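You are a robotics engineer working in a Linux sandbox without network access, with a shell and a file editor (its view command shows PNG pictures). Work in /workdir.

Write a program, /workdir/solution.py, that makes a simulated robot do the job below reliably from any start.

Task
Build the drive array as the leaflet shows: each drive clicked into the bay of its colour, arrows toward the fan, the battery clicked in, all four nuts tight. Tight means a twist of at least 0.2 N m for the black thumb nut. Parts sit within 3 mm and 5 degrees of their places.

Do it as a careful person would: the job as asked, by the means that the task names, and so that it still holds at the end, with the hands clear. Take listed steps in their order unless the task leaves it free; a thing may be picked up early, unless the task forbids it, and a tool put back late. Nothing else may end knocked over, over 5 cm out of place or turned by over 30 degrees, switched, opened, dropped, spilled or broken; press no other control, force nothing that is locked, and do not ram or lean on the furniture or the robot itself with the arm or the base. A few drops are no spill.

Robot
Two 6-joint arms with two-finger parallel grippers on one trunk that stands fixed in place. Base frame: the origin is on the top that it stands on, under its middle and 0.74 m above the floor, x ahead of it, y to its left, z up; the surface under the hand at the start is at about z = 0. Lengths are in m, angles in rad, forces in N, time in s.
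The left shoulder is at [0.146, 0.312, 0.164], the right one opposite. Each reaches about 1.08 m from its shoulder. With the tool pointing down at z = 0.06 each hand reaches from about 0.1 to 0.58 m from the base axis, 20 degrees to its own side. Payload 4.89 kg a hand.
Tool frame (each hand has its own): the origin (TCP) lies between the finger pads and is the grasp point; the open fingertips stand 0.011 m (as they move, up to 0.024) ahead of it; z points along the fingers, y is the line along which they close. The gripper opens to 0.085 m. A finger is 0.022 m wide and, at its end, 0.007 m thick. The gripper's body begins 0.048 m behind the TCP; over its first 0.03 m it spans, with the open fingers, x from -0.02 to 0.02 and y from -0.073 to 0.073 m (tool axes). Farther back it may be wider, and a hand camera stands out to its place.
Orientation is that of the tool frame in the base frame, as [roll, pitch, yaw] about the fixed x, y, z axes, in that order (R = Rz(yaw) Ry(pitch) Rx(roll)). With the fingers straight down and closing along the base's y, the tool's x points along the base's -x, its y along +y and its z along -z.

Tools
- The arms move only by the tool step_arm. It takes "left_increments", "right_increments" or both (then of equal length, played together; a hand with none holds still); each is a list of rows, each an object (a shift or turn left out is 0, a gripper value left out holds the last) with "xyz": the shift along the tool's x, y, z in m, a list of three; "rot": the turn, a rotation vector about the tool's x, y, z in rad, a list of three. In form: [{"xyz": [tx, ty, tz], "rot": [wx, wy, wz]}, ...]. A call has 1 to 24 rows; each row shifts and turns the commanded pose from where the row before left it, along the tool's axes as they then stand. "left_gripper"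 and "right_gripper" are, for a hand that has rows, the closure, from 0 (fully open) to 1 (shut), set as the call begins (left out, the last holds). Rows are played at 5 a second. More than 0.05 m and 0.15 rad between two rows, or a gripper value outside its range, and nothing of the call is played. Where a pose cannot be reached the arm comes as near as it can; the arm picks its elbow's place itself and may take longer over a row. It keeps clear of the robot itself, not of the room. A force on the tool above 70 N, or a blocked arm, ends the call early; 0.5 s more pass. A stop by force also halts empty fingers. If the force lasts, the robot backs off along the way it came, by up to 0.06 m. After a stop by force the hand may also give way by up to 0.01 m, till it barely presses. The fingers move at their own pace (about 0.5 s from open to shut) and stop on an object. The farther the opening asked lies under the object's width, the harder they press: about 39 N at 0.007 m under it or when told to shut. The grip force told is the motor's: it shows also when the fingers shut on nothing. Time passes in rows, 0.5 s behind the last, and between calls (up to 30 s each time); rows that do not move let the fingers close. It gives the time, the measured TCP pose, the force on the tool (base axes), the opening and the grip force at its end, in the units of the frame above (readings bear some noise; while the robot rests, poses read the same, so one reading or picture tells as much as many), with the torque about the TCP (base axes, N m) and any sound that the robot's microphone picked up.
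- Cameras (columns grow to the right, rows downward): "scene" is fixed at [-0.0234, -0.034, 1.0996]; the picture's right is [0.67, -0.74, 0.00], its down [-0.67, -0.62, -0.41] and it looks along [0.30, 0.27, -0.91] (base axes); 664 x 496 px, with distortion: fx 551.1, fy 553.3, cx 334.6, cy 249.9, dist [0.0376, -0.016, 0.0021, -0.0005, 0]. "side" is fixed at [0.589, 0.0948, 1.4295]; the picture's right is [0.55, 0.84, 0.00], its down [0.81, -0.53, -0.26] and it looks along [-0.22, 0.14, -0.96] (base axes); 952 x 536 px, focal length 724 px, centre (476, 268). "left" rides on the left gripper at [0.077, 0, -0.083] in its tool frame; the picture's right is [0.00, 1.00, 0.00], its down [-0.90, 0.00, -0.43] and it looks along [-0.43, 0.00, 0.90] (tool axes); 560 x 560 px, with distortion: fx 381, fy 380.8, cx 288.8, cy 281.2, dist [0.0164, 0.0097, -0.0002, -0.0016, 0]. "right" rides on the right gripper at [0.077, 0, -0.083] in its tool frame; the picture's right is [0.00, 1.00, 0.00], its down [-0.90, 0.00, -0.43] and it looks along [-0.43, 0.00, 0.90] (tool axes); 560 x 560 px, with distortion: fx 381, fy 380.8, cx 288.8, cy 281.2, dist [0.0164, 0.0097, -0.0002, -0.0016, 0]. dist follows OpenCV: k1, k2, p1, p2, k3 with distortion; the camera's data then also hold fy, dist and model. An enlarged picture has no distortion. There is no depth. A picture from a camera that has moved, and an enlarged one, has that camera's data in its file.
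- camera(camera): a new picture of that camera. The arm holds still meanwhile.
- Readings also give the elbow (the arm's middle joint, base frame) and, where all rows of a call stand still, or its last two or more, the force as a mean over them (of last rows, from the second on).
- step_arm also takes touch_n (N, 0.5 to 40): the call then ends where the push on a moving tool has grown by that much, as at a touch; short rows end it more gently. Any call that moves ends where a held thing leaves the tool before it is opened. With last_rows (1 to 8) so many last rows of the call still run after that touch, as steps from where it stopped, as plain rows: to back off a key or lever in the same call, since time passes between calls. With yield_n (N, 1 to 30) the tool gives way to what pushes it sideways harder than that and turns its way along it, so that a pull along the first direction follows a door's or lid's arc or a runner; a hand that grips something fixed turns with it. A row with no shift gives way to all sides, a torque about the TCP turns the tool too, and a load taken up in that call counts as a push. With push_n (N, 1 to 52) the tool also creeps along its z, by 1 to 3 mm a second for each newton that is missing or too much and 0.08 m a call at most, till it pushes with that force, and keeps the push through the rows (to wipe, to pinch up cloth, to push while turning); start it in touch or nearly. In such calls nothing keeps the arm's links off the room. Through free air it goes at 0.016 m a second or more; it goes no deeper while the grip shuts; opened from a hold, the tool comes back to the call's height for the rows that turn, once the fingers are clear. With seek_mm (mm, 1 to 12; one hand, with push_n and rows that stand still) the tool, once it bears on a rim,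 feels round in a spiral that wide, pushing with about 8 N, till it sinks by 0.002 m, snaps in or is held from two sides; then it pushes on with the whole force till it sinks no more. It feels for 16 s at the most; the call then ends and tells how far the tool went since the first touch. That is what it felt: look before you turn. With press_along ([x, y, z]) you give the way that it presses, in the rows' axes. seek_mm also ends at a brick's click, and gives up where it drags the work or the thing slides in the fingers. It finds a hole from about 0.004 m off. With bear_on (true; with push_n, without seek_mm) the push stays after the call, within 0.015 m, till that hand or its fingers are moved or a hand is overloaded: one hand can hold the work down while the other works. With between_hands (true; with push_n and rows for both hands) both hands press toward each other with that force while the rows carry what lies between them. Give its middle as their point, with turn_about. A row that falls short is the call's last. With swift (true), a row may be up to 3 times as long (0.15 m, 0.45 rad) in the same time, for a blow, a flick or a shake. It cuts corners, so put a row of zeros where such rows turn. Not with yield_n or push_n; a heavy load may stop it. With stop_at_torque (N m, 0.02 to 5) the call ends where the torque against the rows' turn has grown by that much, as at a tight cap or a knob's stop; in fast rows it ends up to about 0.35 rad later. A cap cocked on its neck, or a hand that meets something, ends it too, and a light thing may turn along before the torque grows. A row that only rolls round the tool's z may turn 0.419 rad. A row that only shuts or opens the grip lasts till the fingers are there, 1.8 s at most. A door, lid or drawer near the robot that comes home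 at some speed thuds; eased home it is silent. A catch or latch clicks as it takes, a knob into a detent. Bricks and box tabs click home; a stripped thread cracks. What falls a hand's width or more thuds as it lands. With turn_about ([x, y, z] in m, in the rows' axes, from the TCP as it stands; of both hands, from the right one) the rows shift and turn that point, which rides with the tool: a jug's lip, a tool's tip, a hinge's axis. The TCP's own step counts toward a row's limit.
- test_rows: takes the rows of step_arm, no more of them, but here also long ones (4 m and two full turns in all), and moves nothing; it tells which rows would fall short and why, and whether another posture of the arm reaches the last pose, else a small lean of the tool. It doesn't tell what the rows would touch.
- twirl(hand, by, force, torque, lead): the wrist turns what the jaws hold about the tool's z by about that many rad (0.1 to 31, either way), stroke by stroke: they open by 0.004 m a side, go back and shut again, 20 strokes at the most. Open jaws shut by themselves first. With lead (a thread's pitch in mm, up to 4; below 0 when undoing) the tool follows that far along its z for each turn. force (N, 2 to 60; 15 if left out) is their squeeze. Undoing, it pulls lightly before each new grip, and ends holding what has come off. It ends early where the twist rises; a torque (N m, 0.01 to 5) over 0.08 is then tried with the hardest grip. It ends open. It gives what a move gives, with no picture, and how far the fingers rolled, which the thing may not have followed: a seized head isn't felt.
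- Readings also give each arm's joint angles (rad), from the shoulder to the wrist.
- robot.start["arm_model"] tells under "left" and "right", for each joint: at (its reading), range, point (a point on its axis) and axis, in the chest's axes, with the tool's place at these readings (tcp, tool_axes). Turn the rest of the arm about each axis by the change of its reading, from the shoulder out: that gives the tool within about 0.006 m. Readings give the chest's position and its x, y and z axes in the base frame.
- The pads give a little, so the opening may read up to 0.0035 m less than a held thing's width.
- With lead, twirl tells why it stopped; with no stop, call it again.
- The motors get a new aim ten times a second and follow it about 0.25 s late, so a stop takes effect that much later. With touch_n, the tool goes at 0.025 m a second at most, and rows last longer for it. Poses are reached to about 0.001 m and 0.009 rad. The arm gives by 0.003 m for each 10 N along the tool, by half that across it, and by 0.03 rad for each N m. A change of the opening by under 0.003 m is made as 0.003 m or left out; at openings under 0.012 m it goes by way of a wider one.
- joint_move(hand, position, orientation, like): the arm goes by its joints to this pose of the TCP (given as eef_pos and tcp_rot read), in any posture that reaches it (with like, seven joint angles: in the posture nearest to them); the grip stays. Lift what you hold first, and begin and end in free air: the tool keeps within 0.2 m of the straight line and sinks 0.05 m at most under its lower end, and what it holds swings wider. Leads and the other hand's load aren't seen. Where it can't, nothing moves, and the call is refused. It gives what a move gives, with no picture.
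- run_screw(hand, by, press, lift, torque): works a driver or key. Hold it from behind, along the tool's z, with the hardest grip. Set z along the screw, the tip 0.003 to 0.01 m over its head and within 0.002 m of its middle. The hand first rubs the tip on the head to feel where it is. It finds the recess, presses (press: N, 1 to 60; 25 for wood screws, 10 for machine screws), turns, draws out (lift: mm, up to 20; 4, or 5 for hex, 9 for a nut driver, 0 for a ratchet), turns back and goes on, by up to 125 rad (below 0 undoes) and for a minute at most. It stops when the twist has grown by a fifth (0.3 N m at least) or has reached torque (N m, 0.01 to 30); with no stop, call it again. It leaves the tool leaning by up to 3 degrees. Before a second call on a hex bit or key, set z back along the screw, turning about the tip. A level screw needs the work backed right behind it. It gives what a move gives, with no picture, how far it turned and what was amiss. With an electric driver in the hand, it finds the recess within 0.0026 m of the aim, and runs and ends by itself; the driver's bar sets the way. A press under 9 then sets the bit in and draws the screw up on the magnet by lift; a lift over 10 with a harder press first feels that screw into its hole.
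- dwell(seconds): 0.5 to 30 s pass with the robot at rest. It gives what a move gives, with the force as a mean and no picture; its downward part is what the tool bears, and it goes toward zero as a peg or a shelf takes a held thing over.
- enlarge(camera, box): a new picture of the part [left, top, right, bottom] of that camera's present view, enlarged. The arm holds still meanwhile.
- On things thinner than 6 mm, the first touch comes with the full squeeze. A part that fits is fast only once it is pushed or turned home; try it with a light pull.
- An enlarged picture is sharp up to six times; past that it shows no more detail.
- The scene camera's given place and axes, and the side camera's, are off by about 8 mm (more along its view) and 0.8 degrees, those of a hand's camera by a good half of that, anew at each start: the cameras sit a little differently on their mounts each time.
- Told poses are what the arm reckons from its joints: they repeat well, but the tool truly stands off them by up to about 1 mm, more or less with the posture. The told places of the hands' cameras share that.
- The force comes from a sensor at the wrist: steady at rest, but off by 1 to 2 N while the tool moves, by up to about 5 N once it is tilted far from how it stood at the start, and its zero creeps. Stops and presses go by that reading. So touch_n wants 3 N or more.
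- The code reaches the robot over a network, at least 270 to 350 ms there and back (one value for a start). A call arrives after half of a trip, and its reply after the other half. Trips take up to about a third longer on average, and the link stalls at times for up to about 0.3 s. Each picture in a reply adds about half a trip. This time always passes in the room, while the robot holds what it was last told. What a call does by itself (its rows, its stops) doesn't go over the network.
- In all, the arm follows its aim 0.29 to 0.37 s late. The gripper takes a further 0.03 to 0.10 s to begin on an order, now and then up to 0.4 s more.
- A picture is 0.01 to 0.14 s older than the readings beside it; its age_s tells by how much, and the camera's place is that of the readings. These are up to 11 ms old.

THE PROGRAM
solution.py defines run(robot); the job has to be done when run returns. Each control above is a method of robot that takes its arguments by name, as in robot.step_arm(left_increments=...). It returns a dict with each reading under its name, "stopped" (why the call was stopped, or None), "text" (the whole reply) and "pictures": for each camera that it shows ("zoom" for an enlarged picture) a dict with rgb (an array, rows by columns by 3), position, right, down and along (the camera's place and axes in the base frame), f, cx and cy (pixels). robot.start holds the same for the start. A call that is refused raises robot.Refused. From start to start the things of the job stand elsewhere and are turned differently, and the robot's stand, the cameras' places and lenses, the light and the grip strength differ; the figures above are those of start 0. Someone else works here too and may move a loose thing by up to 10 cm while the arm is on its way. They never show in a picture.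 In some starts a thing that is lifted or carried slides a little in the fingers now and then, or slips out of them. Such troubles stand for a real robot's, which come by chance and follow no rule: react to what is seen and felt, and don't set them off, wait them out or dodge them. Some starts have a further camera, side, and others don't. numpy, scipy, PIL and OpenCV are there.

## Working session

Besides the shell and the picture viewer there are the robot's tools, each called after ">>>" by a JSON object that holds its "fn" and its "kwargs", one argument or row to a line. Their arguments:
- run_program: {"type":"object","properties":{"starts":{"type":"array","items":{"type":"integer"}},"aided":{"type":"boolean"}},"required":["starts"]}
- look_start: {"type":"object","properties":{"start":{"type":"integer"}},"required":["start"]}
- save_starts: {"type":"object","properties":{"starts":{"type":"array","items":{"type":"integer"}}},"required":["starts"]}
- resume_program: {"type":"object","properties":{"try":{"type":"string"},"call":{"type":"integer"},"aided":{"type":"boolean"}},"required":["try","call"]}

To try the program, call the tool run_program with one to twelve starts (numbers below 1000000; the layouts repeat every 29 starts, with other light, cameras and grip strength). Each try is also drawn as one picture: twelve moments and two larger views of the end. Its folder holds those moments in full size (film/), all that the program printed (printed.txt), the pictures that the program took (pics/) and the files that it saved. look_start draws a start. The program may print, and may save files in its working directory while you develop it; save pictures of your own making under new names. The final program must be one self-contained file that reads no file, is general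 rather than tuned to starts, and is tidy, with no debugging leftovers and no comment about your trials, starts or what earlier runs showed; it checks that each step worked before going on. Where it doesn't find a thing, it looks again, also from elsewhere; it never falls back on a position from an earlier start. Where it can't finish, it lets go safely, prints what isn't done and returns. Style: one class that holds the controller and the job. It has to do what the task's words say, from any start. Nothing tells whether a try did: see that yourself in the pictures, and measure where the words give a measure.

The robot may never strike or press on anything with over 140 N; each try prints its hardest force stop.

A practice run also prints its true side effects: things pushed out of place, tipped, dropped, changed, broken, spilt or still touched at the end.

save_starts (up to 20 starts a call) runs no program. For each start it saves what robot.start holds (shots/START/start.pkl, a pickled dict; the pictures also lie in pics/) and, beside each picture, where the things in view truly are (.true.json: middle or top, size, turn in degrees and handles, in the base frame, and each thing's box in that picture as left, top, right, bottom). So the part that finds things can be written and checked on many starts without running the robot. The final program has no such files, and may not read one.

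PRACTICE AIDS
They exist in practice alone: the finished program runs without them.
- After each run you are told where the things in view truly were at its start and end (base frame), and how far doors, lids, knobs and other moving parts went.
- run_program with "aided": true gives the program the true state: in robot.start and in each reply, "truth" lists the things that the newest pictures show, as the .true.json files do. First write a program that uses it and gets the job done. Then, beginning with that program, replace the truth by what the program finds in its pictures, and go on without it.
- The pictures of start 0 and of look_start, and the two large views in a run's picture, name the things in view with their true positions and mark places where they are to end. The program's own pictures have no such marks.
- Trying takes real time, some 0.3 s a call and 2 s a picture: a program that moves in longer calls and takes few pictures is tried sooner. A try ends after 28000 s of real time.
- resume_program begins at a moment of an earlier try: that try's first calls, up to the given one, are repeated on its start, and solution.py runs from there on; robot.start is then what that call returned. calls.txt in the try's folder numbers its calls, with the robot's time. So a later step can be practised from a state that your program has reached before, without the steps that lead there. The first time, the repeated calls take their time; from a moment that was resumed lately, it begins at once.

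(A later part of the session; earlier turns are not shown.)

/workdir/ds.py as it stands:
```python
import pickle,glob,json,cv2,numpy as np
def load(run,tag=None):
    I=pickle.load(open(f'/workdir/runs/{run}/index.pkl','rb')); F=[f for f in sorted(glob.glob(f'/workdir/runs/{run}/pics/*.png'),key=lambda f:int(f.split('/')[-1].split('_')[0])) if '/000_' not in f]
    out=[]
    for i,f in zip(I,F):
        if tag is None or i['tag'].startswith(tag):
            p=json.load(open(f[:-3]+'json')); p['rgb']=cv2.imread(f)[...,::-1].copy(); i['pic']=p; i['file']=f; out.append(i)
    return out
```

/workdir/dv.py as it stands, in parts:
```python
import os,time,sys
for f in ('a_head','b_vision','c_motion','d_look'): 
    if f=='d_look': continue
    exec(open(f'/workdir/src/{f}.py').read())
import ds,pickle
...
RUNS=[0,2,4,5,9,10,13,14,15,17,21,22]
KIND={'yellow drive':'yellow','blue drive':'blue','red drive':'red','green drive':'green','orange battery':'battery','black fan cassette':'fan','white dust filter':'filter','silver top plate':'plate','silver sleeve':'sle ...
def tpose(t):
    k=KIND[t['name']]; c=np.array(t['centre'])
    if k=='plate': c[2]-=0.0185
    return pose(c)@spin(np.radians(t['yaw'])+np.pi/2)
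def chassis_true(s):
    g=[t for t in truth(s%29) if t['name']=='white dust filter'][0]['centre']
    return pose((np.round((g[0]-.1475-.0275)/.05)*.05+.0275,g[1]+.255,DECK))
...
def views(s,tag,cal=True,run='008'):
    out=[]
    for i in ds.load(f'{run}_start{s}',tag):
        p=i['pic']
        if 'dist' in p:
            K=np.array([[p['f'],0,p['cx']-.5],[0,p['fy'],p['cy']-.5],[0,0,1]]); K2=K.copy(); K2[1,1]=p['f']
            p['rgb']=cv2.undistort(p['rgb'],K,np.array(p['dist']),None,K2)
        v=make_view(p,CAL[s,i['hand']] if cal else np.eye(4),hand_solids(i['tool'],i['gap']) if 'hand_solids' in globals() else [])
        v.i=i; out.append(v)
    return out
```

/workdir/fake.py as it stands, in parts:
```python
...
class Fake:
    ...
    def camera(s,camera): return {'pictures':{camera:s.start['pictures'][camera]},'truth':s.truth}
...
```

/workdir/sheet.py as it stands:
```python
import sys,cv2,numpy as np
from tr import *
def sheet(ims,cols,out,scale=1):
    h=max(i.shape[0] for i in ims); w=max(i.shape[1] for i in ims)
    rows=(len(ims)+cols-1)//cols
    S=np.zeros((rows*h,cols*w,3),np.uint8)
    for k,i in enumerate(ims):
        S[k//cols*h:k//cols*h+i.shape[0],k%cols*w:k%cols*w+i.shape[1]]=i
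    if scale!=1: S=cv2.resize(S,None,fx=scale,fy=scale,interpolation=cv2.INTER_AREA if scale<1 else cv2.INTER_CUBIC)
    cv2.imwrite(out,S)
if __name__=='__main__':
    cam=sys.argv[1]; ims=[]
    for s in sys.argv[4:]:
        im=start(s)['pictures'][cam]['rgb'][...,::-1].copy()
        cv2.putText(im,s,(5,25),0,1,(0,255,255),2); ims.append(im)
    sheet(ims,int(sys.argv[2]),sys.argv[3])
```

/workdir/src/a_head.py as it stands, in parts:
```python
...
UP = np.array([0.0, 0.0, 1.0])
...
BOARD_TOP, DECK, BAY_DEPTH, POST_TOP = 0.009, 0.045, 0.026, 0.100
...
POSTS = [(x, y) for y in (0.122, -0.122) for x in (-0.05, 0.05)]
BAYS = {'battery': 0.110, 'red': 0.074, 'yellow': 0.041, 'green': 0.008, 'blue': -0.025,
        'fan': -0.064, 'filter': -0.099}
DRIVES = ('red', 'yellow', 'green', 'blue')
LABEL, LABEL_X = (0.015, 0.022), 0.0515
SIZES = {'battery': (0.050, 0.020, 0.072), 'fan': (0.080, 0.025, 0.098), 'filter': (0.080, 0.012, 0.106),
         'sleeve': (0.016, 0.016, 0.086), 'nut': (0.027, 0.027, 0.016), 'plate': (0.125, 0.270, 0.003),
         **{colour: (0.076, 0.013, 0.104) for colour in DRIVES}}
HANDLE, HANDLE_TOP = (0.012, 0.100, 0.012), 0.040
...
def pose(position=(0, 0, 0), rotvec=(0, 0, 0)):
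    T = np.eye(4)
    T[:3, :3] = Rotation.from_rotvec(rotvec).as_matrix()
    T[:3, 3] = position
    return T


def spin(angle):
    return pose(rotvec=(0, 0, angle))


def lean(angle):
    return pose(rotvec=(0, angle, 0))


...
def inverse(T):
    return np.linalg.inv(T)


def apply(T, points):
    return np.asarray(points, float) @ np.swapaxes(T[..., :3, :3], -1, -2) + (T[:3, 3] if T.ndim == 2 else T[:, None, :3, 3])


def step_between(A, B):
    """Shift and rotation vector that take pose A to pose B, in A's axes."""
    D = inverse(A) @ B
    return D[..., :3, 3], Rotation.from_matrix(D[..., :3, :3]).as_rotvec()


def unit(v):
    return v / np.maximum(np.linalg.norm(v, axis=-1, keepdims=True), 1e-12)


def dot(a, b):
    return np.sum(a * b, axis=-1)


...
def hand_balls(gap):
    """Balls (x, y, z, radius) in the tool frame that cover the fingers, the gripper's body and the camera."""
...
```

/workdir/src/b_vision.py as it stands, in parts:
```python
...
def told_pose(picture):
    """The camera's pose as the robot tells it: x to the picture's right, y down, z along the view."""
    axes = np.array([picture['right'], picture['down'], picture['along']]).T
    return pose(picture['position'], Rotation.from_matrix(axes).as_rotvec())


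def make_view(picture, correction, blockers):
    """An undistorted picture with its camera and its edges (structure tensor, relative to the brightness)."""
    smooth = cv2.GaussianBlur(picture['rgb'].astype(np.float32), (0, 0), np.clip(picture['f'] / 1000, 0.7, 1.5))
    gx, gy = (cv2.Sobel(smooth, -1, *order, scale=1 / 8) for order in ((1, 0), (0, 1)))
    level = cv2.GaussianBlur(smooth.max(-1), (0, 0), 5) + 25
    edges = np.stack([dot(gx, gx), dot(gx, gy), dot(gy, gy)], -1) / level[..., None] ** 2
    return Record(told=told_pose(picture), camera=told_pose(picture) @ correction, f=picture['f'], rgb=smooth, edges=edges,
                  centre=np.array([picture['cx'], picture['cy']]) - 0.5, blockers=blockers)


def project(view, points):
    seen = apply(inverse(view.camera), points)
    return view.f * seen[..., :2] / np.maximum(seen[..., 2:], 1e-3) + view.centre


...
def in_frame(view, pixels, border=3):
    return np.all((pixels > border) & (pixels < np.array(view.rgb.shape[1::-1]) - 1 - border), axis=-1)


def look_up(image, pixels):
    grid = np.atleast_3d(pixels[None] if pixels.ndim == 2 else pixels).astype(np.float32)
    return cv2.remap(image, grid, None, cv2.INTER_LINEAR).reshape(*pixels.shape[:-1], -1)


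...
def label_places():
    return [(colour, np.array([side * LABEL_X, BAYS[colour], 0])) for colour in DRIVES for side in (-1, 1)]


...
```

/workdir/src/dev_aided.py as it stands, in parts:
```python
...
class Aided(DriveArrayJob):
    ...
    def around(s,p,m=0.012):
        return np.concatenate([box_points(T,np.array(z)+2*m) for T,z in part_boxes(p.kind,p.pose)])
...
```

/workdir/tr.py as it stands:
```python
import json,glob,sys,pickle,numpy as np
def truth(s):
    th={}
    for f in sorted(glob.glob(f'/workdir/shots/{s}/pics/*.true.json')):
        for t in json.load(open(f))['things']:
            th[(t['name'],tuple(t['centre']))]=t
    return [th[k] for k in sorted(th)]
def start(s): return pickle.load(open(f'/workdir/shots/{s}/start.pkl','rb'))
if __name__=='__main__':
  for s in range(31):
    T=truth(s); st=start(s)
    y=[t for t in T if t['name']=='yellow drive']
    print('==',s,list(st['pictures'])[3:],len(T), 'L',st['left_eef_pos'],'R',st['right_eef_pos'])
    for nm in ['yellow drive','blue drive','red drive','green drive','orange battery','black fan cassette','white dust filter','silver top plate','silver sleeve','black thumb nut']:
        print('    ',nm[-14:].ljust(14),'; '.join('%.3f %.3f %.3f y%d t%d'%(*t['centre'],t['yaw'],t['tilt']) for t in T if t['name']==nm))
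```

View /workdir/v/a.png

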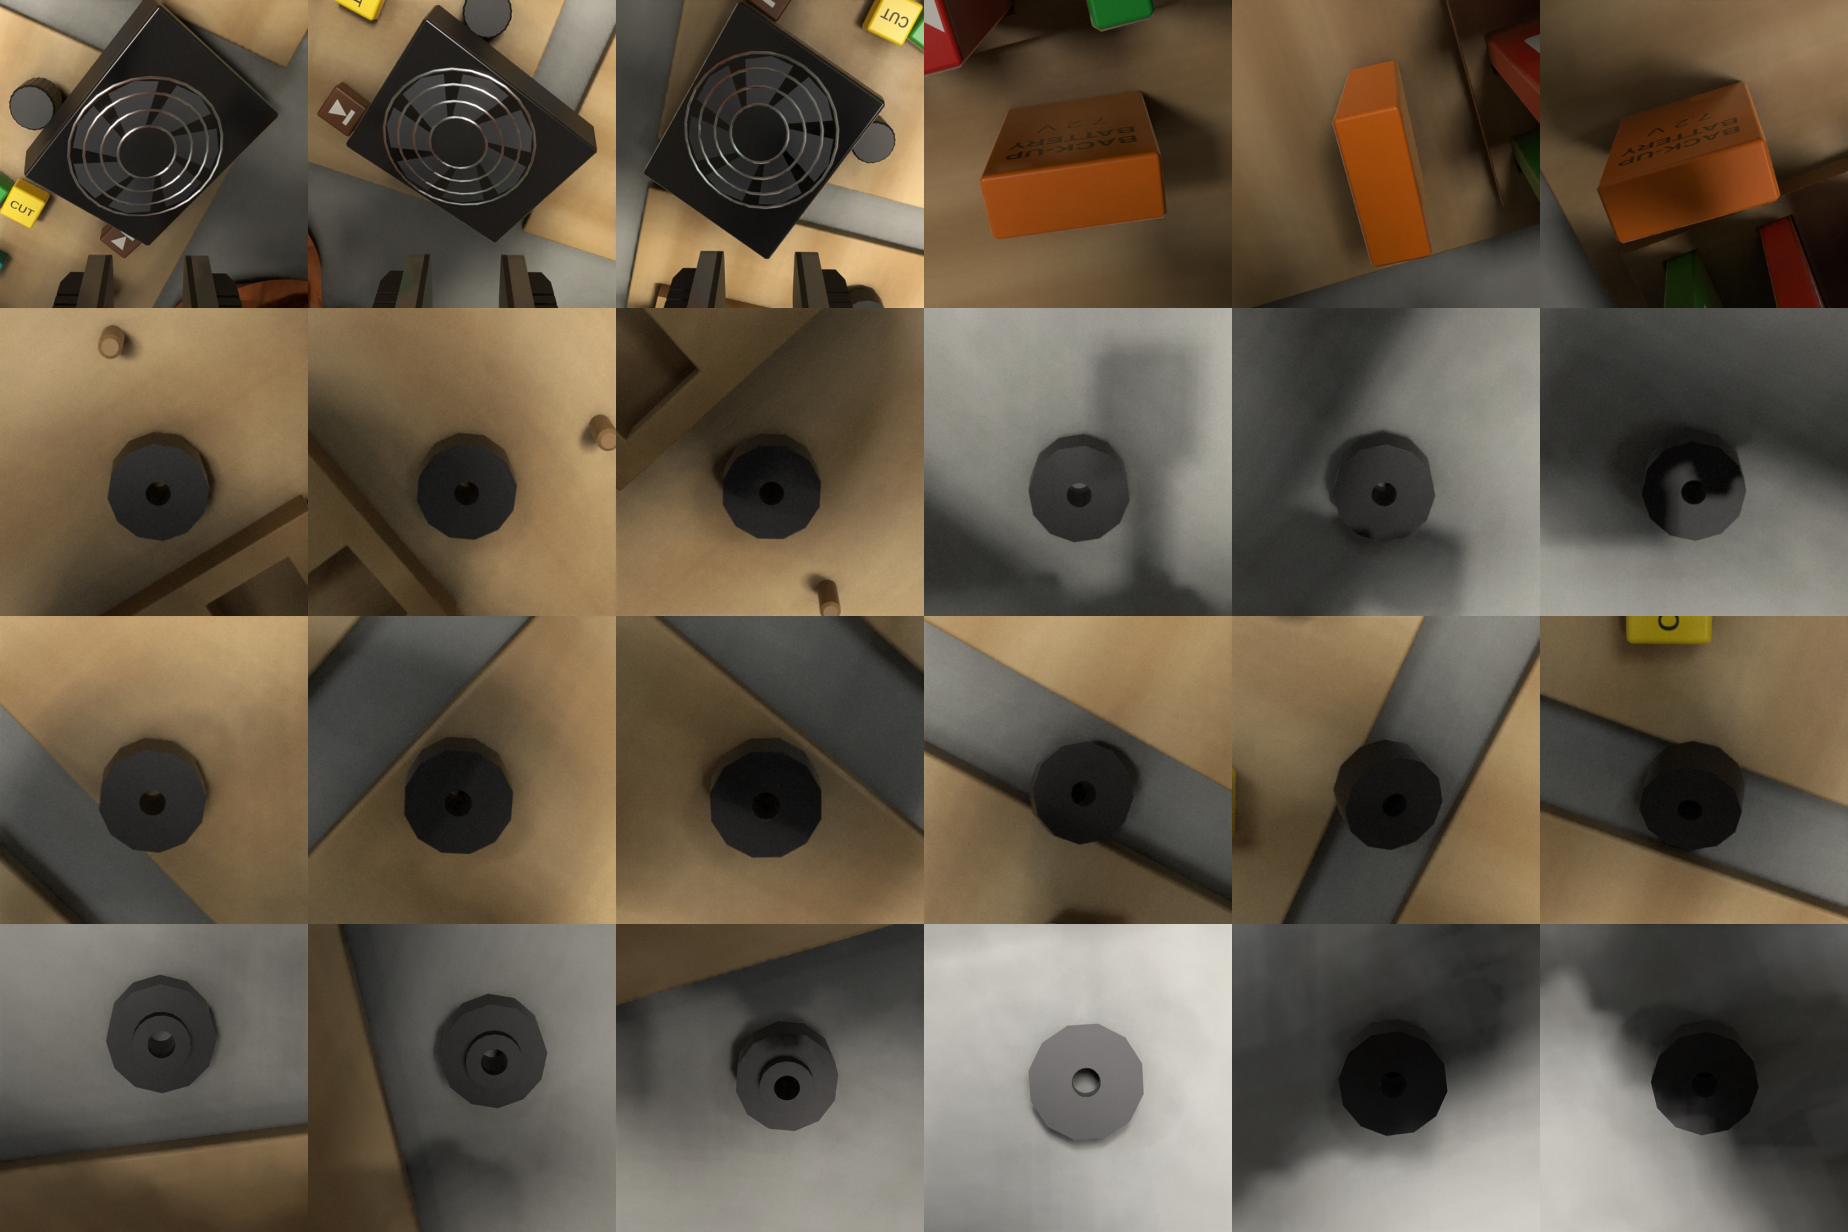

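```bash
cd /workdir
cat > src/b2_shapes.py <<'E'


# ---------------------------------------------------------------- shapes, and fitting them to edges in pictures

def ring(diameter, count=24):
    angles = (np.arange(count) + 0.5) * 2 * np.pi / count
    return np.stack([np.cos(angles), np.sin(angles)], 1) * diameter / 2


def oblong(width, length):
    return np.array([(1, 1), (-1, 1), (-1, -1), (1, -1)]) * (width / 2, length / 2)


def sides_of(outline, height):
    """Starts, ends and outward normals of the sides of a level outline."""
    starts = np.c_[outline, np.full(len(outline), height)]
    ends = np.roll(starts, -1, 0)
    return starts, ends, unit(np.cross(ends - starts, UP))


def edge(start, end, first, second, rounding=0.0, smooth=False):
    """Rows of samples along an edge: point, direction, the normals of its two faces, rounding, smoothness."""
    length = np.linalg.norm(end - start)
    count = max(1, round(np.sqrt(length / 0.0008) - 1.2))
    return [np.r_[start + (end - start) * (k + 0.5) / count, (end - start) / length, first, second, rounding, smooth]
            for k in range(count)]


def mark(outline, height, normal=UP):
    """The edges of a print or a hole on a level face."""
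    return [row for start, end, _ in zip(*sides_of(outline, height)) for row in edge(start, end, normal, normal)], []


def prism(outline, low, high, rounding=0.0):
    """The edges of an upright prism, and the planes that bound it."""
    starts, ends, normals = sides_of(outline, low)
    lift, rows = UP * (high - low), []
    for start, end, normal, before in zip(starts, ends, normals, np.roll(normals, 1, 0)):
        rows += edge(start, end, normal, -UP, rounding) + edge(start + lift, end + lift, normal, UP, rounding)
        rows += edge(start, start + lift, normal, before, rounding, len(outline) > 4)
    return rows, [np.r_[np.c_[normals, dot(normals, starts)], [(0, 0, 1, high), (0, 0, -1, -low)]]]


def shape(*pieces):
    return Record(edges=np.array([row for rows, _ in pieces for row in rows]), solids=[solid for _, solids in pieces for solid in solids])


def arrows():
    return [np.array([(0, -0.0052), (0.0085, 0.0052), (-0.0085, 0.0052)]) + (x, 0) for x in (-0.024, 0, 0.024)]


def make_shapes():
    shapes = {}
    for kind in BAYS:
        width, thickness, height = SIZES[kind]
        prints = [mark(arrow, height / 2) for arrow in arrows() if kind in DRIVES]
        shapes[kind] = shape(prism(oblong(width, thickness), -height / 2, height / 2, 0.001), *prints)
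    for kind, body in (('sleeve', [prism(ring(0.016), -0.043, 0.043)]),
                       ('nut', [prism(ring(0.027, 12), -0.004, 0.008), prism(ring(0.014, 12), -0.008, -0.004)])):
        shapes[kind] = shape(*body, *(mark(ring(0.007, 12), end * SIZES[kind][2] / 2, end * UP) for end in (-1, 1)))
    holes = [mark(ring(0.008, 12) + post, 0.0015) for post in POSTS]
    shapes['plate'] = shape(prism(oblong(*SIZES['plate'][:2]), -0.0015, 0.0015), *holes,
                            prism(oblong(*HANDLE[:2]), HANDLE_TOP - HANDLE[2] - 0.0015, HANDLE_TOP - 0.0015, 0.002))
    slots = [mark(oblong(*np.add(SIZES[kind][:2], 0.0016)) + (0, y), 0) for kind, y in BAYS.items()]
    labels = [mark(oblong(*LABEL) + place[:2], 0) for _, place in label_places()]
    shapes['posts'] = shape(*(mark(ring(0.005, 12) + post, POST_TOP) for post in POSTS))
    shapes['chassis'] = shape(*slots, *labels)
    return shapes


def box_solid(T, size):
    normals = np.r_[T[:3, :3].T, -T[:3, :3].T]
    return np.c_[normals, normals @ T[:3, 3] + np.tile(size, 2) / 2]


def hidden(points, eye, solids):
    """Which points are hidden from the eye by convex solids, each given as rows of (normal, offset)."""
    if not len(solids) or not len(points):
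        return np.zeros(len(points), bool)
    planes, firsts = np.concatenate(solids), np.cumsum([0] + [len(solid) for solid in solids[:-1]])
    rate, room = (eye - points) @ planes[:, :3].T + 1e-12, planes[:, 3] - points @ planes[:, :3].T
    enter = np.maximum.reduceat(np.where(rate < 0, room / rate, 0), firsts, axis=1)
    leave = np.minimum.reduceat(np.where(rate > 0, room / rate, 1), firsts, axis=1)
    return np.any(np.maximum(enter, 0) < leave, axis=1)


def in_sight(view, points, solids):
    """Which points are in the picture, and hidden neither by the robot nor by the solids."""
    pixels = project(view, points)
    seen = in_frame(view, pixels)
    seen[seen] = view.clear[tuple(pixels[seen, ::-1].round().astype(int).T)]
    seen[seen] = ~hidden(points[seen], view.camera[:3, 3], solids)
    return seen


def visible_edges(view, form, T, solids):
    """Points, directions and weights of the edge samples of a shape at pose T that a view shows."""
    point, along, first, second = np.split(form.edges[:, :12], 4, axis=1)
    rounding, smooth = form.edges[:, 12:13], form.edges[:, 13] > 0
    eye = apply(inverse(T), view.camera[:3, 3])
    ray = unit(eye - point)
    facing = np.stack([dot(first, ray), dot(second, ray)])
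    outline = facing.min(0) <= 0
    aside = unit(np.cross(along, ray))
    bulge = np.where(outline[:, None], aside * np.sign(dot(aside, first + second))[:, None], unit(first + second))
    point = point + rounding * (bulge - first - second)
    seen = (facing.max(0) > np.where(smooth, 0, 0.1)) & (outline | ~smooth) & (np.abs(dot(along, ray)) < 0.995)
    seen[seen] = ~hidden(point[seen], eye, [solid - (0, 0, 0, 0.0012) for solid in form.solids])
    seen[seen] = in_sight(view, apply(T, point[seen]), solids)
    return point[seen], along[seen], np.where(outline | (rounding[:, 0] == 0), 1, 0.3)[seen]


def nearby_edges(view, form, T, solids, reach):
    """For each visible sample: how a move of the shape shifts it across its edge, and the picture's edges within reach."""
    point, along, weight = visible_edges(view, form, T, solids)
    if len(point) < 3:
        return None
    M = inverse(view.camera) @ T
    seen = apply(M, point)
    plane = unit(np.cross(seen, along @ M[:3, :3].T))
    across, grain = unit(plane[:, :2]), seen[:, 2] * np.linalg.norm(plane[:, :2], axis=1) / view.f
    steps = np.arange(-(half := min(int(reach / grain.min()) + 3, 70)), half + 1.0)
    found = look_up(view.edges, project(view, apply(T, point))[:, None] + steps[:, None] * across[:, None])
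    x, y = across.T[..., None]
    strength = np.sqrt(np.maximum(found[..., 0] * (x * x - y * y) + found[..., 1] * 2 * x * y, 0))
    before, peak, after = strength[:, :-2], strength[:, 1:-1], strength[:, 2:]
    place = steps[1:-1] + np.clip((after - before) / (2 * (2 * peak - before - after) + 1e-9), -0.5, 0.5)
    normal = plane @ M[:3, :3]
    return Record(motion=np.c_[normal, np.cross(point, normal)], weight=weight, grain=grain[:, None], offset=place * grain[:, None],
                  trust=((peak > before) & (peak >= after)) * peak ** 2 / (peak ** 2 + FAINT ** 2), contrast=peak)


def fit_shape(views, form, start, give, solids=(), reach=0.003):
    """The pose near the start at which a shape's edges lie on those in the views; give is how freely it moves, in its own axes."""
    T, stiffness = start, np.diag(1 / np.array(give) ** 2)
    for widths in np.geomspace(reach, 0.0003, 12).reshape(3, 4):
        sights = [sight for view in views if (sight := nearby_edges(view, form, T, solids, 2.5 * widths[0]))]
        moved, move = np.concatenate(step_between(start, T)), np.zeros(6)
        for width in widths:
            matrix, vector = stiffness.copy(), -stiffness @ moved
            for sight in sights:
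                spread = np.maximum(width, 0.7 * sight.grain)
                pull = sight.trust * sight.contrast ** 0.5 * np.exp(-0.5 * ((sight.offset - (sight.motion @ move)[:, None]) / spread) ** 2)
                total = pull.sum(1) + 1e-9
                weighted = sight.motion.T * sight.weight * total / (total + 0.05) / spread[:, 0] ** 2 / 4
                matrix += weighted @ sight.motion
                vector += weighted @ (dot(pull, sight.offset) / total)
            move = np.linalg.solve(matrix, vector)
        T = T @ pose(move[:3], move[3:])
    return T


def support(views, form, T, solids=()):
    """From 0 to 1, how much of what should be seen of a shape's edges the views do show."""
    shown = due = 0
    for view in views:
        if sight := nearby_edges(view, form, T, solids, 0.001):
            near = np.exp(-0.5 * (sight.offset / np.maximum(0.0005, 0.8 * sight.grain)) ** 2)
            shown, due = shown + sight.weight @ (sight.trust * near).max(1), due + sight.weight.sum()
    return shown / (due + 5)


FAINT = 0.012
SHAPES = make_shapes()
E
python - <<'E'
import re
p='/workdir/src/b_vision.py'; s=open(p).read()
a=s.index('def make_view'); b=s.index('def project')
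s=s[:a]+'''def make_view(picture, correction, balls):
    """An undistorted picture with its camera, its edges, and the pixels that the robot (balls that cover it) leaves clear."""
    smooth = cv2.GaussianBlur(picture['rgb'].astype(np.float32), (0, 0), np.clip(picture['f'] / 1000, 0.7, 1.5))
    view = Record(told=told_pose(picture), camera=told_pose(picture) @ correction, f=picture['f'], rgb=smooth, edges=edge_field(smooth),
                  centre=np.array([picture['cx'], picture['cy']]) - 0.5)
    covered = np.zeros(smooth.shape[:2], np.uint8)
    for pixel, depth, radius in zip(project(view, balls[:, :3]), apply(inverse(view.camera), balls[:, :3])[:, 2], balls[:, 3]):
        if depth > 1.5 * radius:
            cv2.circle(covered, pixel.round().astype(int).tolist(), int(view.f * radius / depth), 1, -1)
    view.clear = covered == 0
    return view


def edge_field(rgb):
    """Squared colour gradients at twice their angle, so that their sign drops out, relative to the brightness around."""
    gx, gy = (cv2.Sobel(rgb, -1, *order, scale=1 / 8) for order in ((1, 0), (0, 1)))
    level = cv2.GaussianBlur(rgb.max(-1), (0, 0), 5) + 25
    return np.stack([dot(gx, gx) - dot(gy, gy), 2 * dot(gx, gy)], -1) / level[..., None] ** 2


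'''+s[b:]
open(p,'w').write(s)
p='/workdir/dv.py'; s=open(p).read()
s=s.replace("('a_head','b_vision','c_motion','d_look')","('a_head','b_vision','b2_shapes','b3_search')").replace("    if f=='d_look': continue\n","    if not os.path.exists(f'/workdir/src/{f}.py'): continue\n")
s=s.replace("hand_solids(i['tool'],i['gap']) if 'hand_solids' in globals() else []","np.c_[apply(i['tool'],hand_balls(i['gap'])[3:,:3]),hand_balls(i['gap'])[3:,3]]")
s+='''
def draw(v,form,T,solids=(),col=(0,255,0),im=None,k=2,mask=False):
    if im is None:
        im=v.i['pic']['rgb'].astype(np.float32); im=(255*(im/255)**0.6).astype(np.uint8)[...,::-1].copy()
        if mask: im[~v.clear,2]=np.minimum(im[~v.clear,2].astype(int)+60,255)
        im=cv2.resize(im,None,fx=k,fy=k,interpolation=cv2.INTER_CUBIC)
    p,a,w=visible_edges(v,form,T,solids)
    for q,ww in zip(project(v,apply(T,p)),w): cv2.circle(im,((q+.5)*k*16-8).round().astype(int).tolist(),24,col if ww==1 else (255,0,255),-1,cv2.LINE_AA,4)
    return im
def tr_of(v,kind,near=None):
    c=[t for t in v.i['truth'] if KIND.get(t['name'])==kind]
    if not c: return None
    if near is None: return min(c,key=lambda t:np.linalg.norm(project(v,tpose(t)[:3,3])-280))
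    return min(c,key=lambda t:np.linalg.norm(tpose(t)[:3,3]-near))
'''
open(p,'w').write(s)
E
cat > t6.py <<'E'
from dv import *
s=int(sys.argv[1]); ims=[]
for k in sys.argv[2:]:
    V=views(s,'look '+k)[:2] or views(s,'odd '+k)[:2]; t=tr_of(V[0],k); T0=tpose(t)
    t0=time.time()
    C=[fit_shape(V,SHAPES[k],T0@spin(a),[.005]*3+[.03,.03,.2]) for a in ((0,np.pi) if k in DRIVES else (0,.17,.34) if k=='nut' else (0,))]
    T=max(C,key=lambda T:support(V,SHAPES[k],T))
    print(k,(T[:3,3]-T0[:3,3])*1000,np.degrees(step_between(T0,T)[1]),[round(support(V,SHAPES[k],T),2) for T in C],len(SHAPES[k].edges),'%.2fs'%(time.time()-t0))
    ims+=[draw(v,SHAPES[k],T) for v in V]
sheet(ims,2,'v/a.png',0.85)
E
python t6.py 9 yellow fan
```

```text
yellow [-0.4  1.5 -0.9] [0.6 0.7 0.4] [np.float64(0.73), np.float64(0.61)] 115 0.03s
fan [ 1.7  1.2 -1. ] [-1.8 -0.2  0.2] [np.float64(0.76)] 92 0.01s
```

View /workdir/v/a.png

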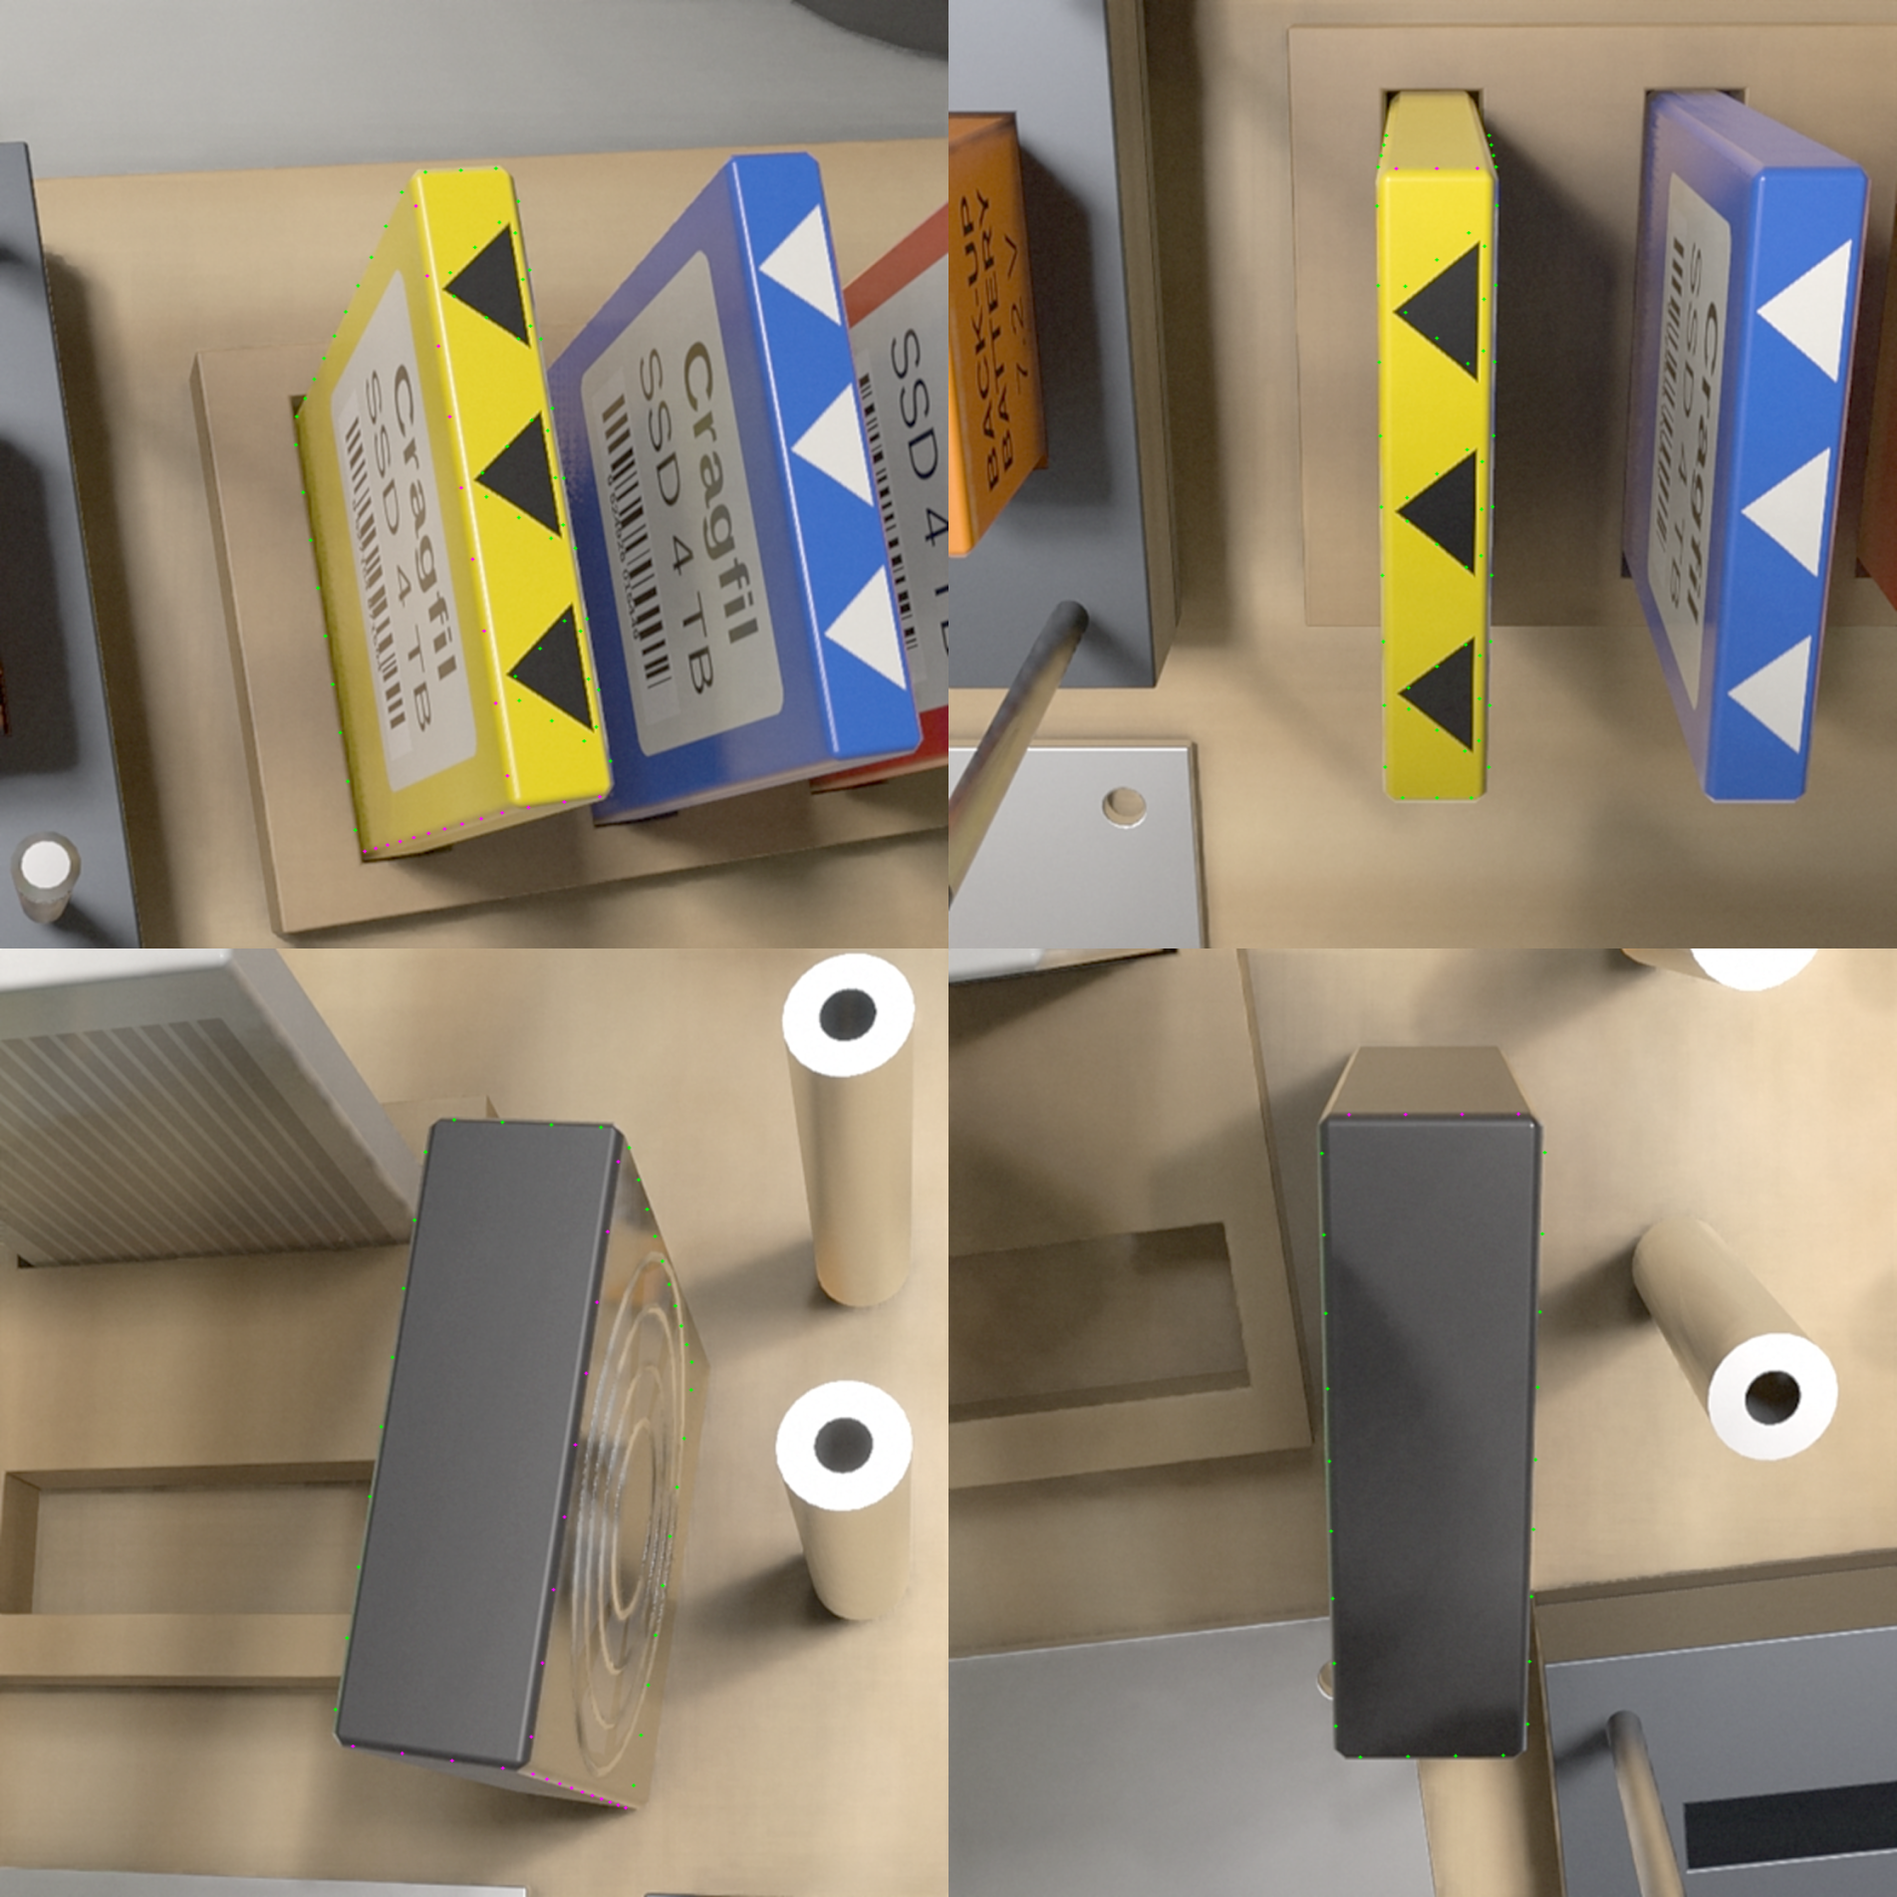

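```bash
cd /workdir && python - <<'E'
p='/workdir/src/b2_shapes.py'; s=open(p).read()
s=s.replace('rounding','chamfer')
a=s.index("    aside = unit(np.cross(along, ray))"); b=s.index("    seen[seen] = ~hidden(point[seen], eye")
s=s[:a]+'''    inward = np.where(outline[:, None], np.where((np.abs(facing[0]) < np.abs(facing[1]))[:, None], second, first), (first + second) / 2)
    point = point - chamfer * inward
    seen = (facing.max(0) > 0) & (outline | ~smooth) & (np.abs(dot(along, ray)) < 0.998)
'''+s[b:]
open(p,'w').write(s)
E
cat > t7.py <<'E'
from dv import *
from scipy.optimize import minimize
def sharp(views,form,T):
    sh=du=0
    for view in views:
        if g:=nearby_edges(view,form,T,(),0.001):
            sh+=g.weight@(g.trust*np.exp(-.5*(g.offset/np.maximum(.00025,.5*g.grain))**2)).max(1); du+=g.weight.sum()
    return sh/(du+1)
def data(k,tags=('look ','odd ')):
    out=[]
    for s in RUNS:
        V=[v for t in tags for v in views(s,t+k)]
        G={}
        for v in V:
            t=tr_of(v,k)
            if t and t['tilt']<3: G.setdefault(tuple(t['centre']),[t]).append(v)
        out+=[(g[1:],tpose(g[0])) for g in G.values() if len(g)>2]
    return out
def tune(name,D,mk,x0,give,yaws=(0,),steps=(.5,.2,.1)):
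    x=np.array(x0,float); f=mk(x/1000)
    D=[(V,max((fit_shape(V,f,T@spin(a),give) for a in yaws),key=lambda T:sharp(V,f,T))) for V,T in D]
    def sc(x):
        f=mk(x/1000); return np.mean([sharp(V,f,fit_shape(V,f,T,give,reach=.001)) for V,T in D])
    best=sc(x); b0=best
    for st in steps:
        for i in range(len(x)):
            for d in (st,-st):
                while True:
                    y=x.copy(); y[i]+=d; c=sc(y)
                    if c>best+2e-4: x,best=y,c
                    else: break
    print(name,len(D),np.round(x,2).tolist(),'%.3f -> %.3f'%(b0,best),flush=True)
if __name__=='__main__':
    g=[.005]*3+[.03,.03,.2]
    D=data('yellow')[:5]+data('blue')[:4]
    tune('drive',D,lambda x:shape(prism(oblong(x[0],x[1]),-.052,.052,x[2]),*[mark(np.array([(0,-x[3]),(x[4],x[5]),(-x[4],x[5])])+(c*x[6],0),.052) for c in(-1,0,1)]),[76,13,1,4.5,7.5,4.5,22],g)
    for k in ('battery','fan','filter'):
        w,t,h=SIZES[k]; tune(k,data(k)[:7],lambda x:shape(prism(oblong(x[0],x[1]),-h/2,h/2,x[2])),[w*1000,t*1000,1],g)
    tune('sleeve',data('sleeve')[:10],lambda x:shape(prism(ring(x[0]),-.043,.043),mark(ring(x[1],12),.043)),[16,7],g)
    tune('nut',data('nut')[:12],lambda x:shape(prism(ring(x[0],12),x[2],.008),mark(ring(x[1],12),.008)),[27,6.5,-4],g,(0,.17,.34))
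    tune('plate',data('plate')[:8],lambda x:shape(prism(oblong(x[0],x[1]),-.0015,.0015),*[mark(ring(x[2],12)+p,.0015) for p in POSTS],prism(oblong(x[3],x[4]),x[5],x[6],x[7])),[125,270,8,12,100,26.5,38.5,1],g)
E
time python t7.py
```

```text
drive 9 [76.7, 13.0, 1.5, 4.9, 7.6, 4.6, 22.8] 0.591 -> 0.721
battery 7 [50.0, 19.8, 1.0] 0.783 -> 0.799
fan 7 [80.4, 24.7, 1.6] 0.646 -> 0.691
filter 7 [80.5, 11.4, 1.0] 0.650 -> 0.748
sleeve 10 [16.1, 7.1] 0.789 -> 0.809
nut 12 [27.1, 6.8, -4.3] 0.792 -> 0.824
plate 8 [124.4, 269.8, 8.1, 10.5, 101.3, 25.2, 36.7, 1.0] 0.575 -> 0.667
real	0m44.471s
user	0m41.857s
sys	0m2.466s
```

```bash
cd /workdir && python - <<'E'
p='/workdir/src/b2_shapes.py'; s=open(p).read()
s=s.replace("[(0, -0.0052), (0.0085, 0.0052), (-0.0085, 0.0052)]) + (x, 0) for x in (-0.024, 0, 0.024)","[(0, -0.0048), (0.0076, 0.0046), (-0.0076, 0.0046)]) + (x, 0) for x in (-0.0227, 0, 0.0227)")
s=s.replace("height / 2, 0.001), *prints","height / 2, 0.0013), *prints")
open(p,'w').write(s)
E
cat > t8.py <<'E'
from dv import *
ims=[]
V=views(9,'look plate')[:2]; T0=tpose(tr_of(V[0],'plate')); T=fit_shape(V,SHAPES['plate'],T0,[.005]*3+[.03,.03,.2])
ims+=[draw(V[0],SHAPES['plate'],T,k=3)[300:1200,400:1300]]
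V=views(15,'odd nut')[:3]; T0=tpose(tr_of(V[0],'nut'))@lean(np.pi); T=max((fit_shape(V,SHAPES['nut'],T0@spin(a),[.005]*3+[.03,.03,.2]) for a in (0,.17,.34)),key=lambda T:support(V,SHAPES['nut'],T))
ims+=[draw(V[2],SHAPES['nut'],T,k=3)[450:1350,400:1300]]
v=views(9,'over battery')[0]; C=fit_shape([v],SHAPES['chassis'],chassis_true(9),[.003,.003,.001,.005,.005,.02]); print(step_between(chassis_true(9),C))
im=draw(v,SHAPES['chassis'],C,k=3,mask=True); im=draw(v,SHAPES['posts'],C,k=3,im=im); ims+=[im[300:1200,100:1000],im[600:1500,600:1500]]
sheet(ims,2,'v/a.png',0.85)
E
python t8.py
```

```text
(array([0., 0., 0.]), array([-0.,  0.,  0.]))
```

View /workdir/v/a.png

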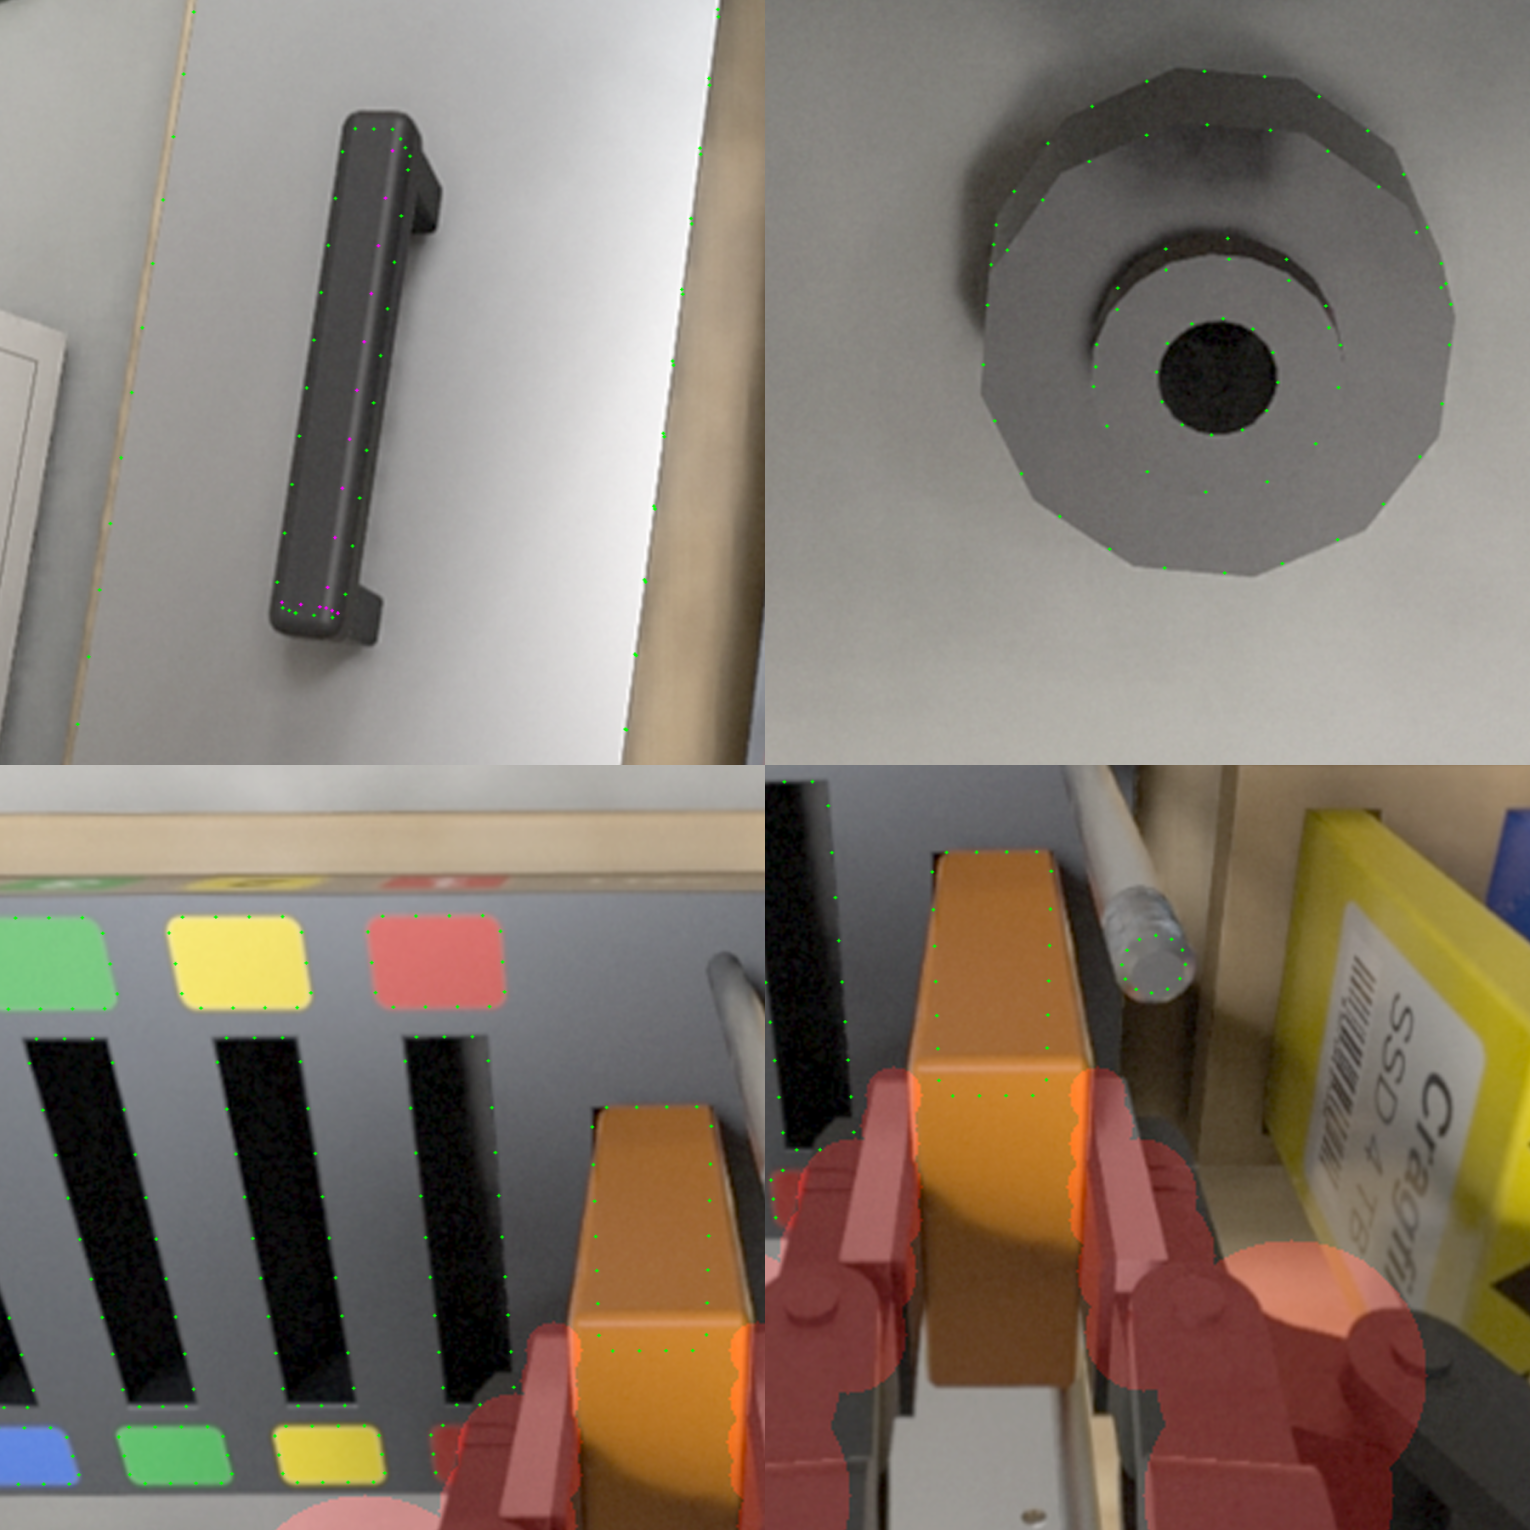

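```bash
cd /workdir && cat > t8.py <<'E'
from t7 import *
g=[.005]*3+[.03,.03,.2]
tune('plate',data('plate')[:8],lambda x:shape(prism(oblong(x[0],x[1]),-.0015,.0015),*[mark(ring(x[2],12)+p,.0015) for p in POSTS],prism(oblong(x[3],x[4]),x[5],x[6],x[7])),[125,270,8,12,108,26.5,38.5,1.5],g,steps=(1,.5,.2))
tune('nut',[(views(15,'odd nut')[:3],tpose(tr_of(views(15,'odd nut')[0],'nut'))@lean(np.pi))],lambda x:shape(prism(ring(x[0],12),x[2],.008),mark(ring(x[1],12),-.008,-UP),prism(ring(x[3],12),-.008,x[2])),[27,6.9,-4,14],g,(0,.17,.34))
D=[(views(s,'over '+k)[:1]+views(s,'foot '+k)[:1],chassis_true(s)) for s in (2,4,9,14,15,17,22) for k in ('battery','filter')]
D=[d for d in D if len(d[0])==2]
mk=lambda x:shape(*[mark(oblong(*np.add(SIZES[k][:2],x[0]))+(0,y),0) for k,y in BAYS.items()],*[mark(oblong(x[1],x[2])+(np.sign(p[0])*x[3],p[1]),0) for _,p in label_places()],*[mark(ring(x[4],12)+np.sign(p)*x[6:8],x[5]) for p in POSTS for _ in range(3)])
tune('chassis',D,mk,[1.6,15,22,51.5,4.4,100,50,122],[.003,.003,.001,.005,.005,.02])
E
python t8.py
```

```text
plate 8 [124.3, 269.8, 8.0, 9.8, 107.5, 23.4, 38.5, 1.5] 0.575 -> 0.662
nut 1 [27.1, 6.8, -4.2, 14.4] 0.778 -> 0.828
chassis 14 [1.5, 15.4, 22.4, 51.4, 4.2, 101.1, 49.7, 122.1] 0.556 -> 0.608
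```

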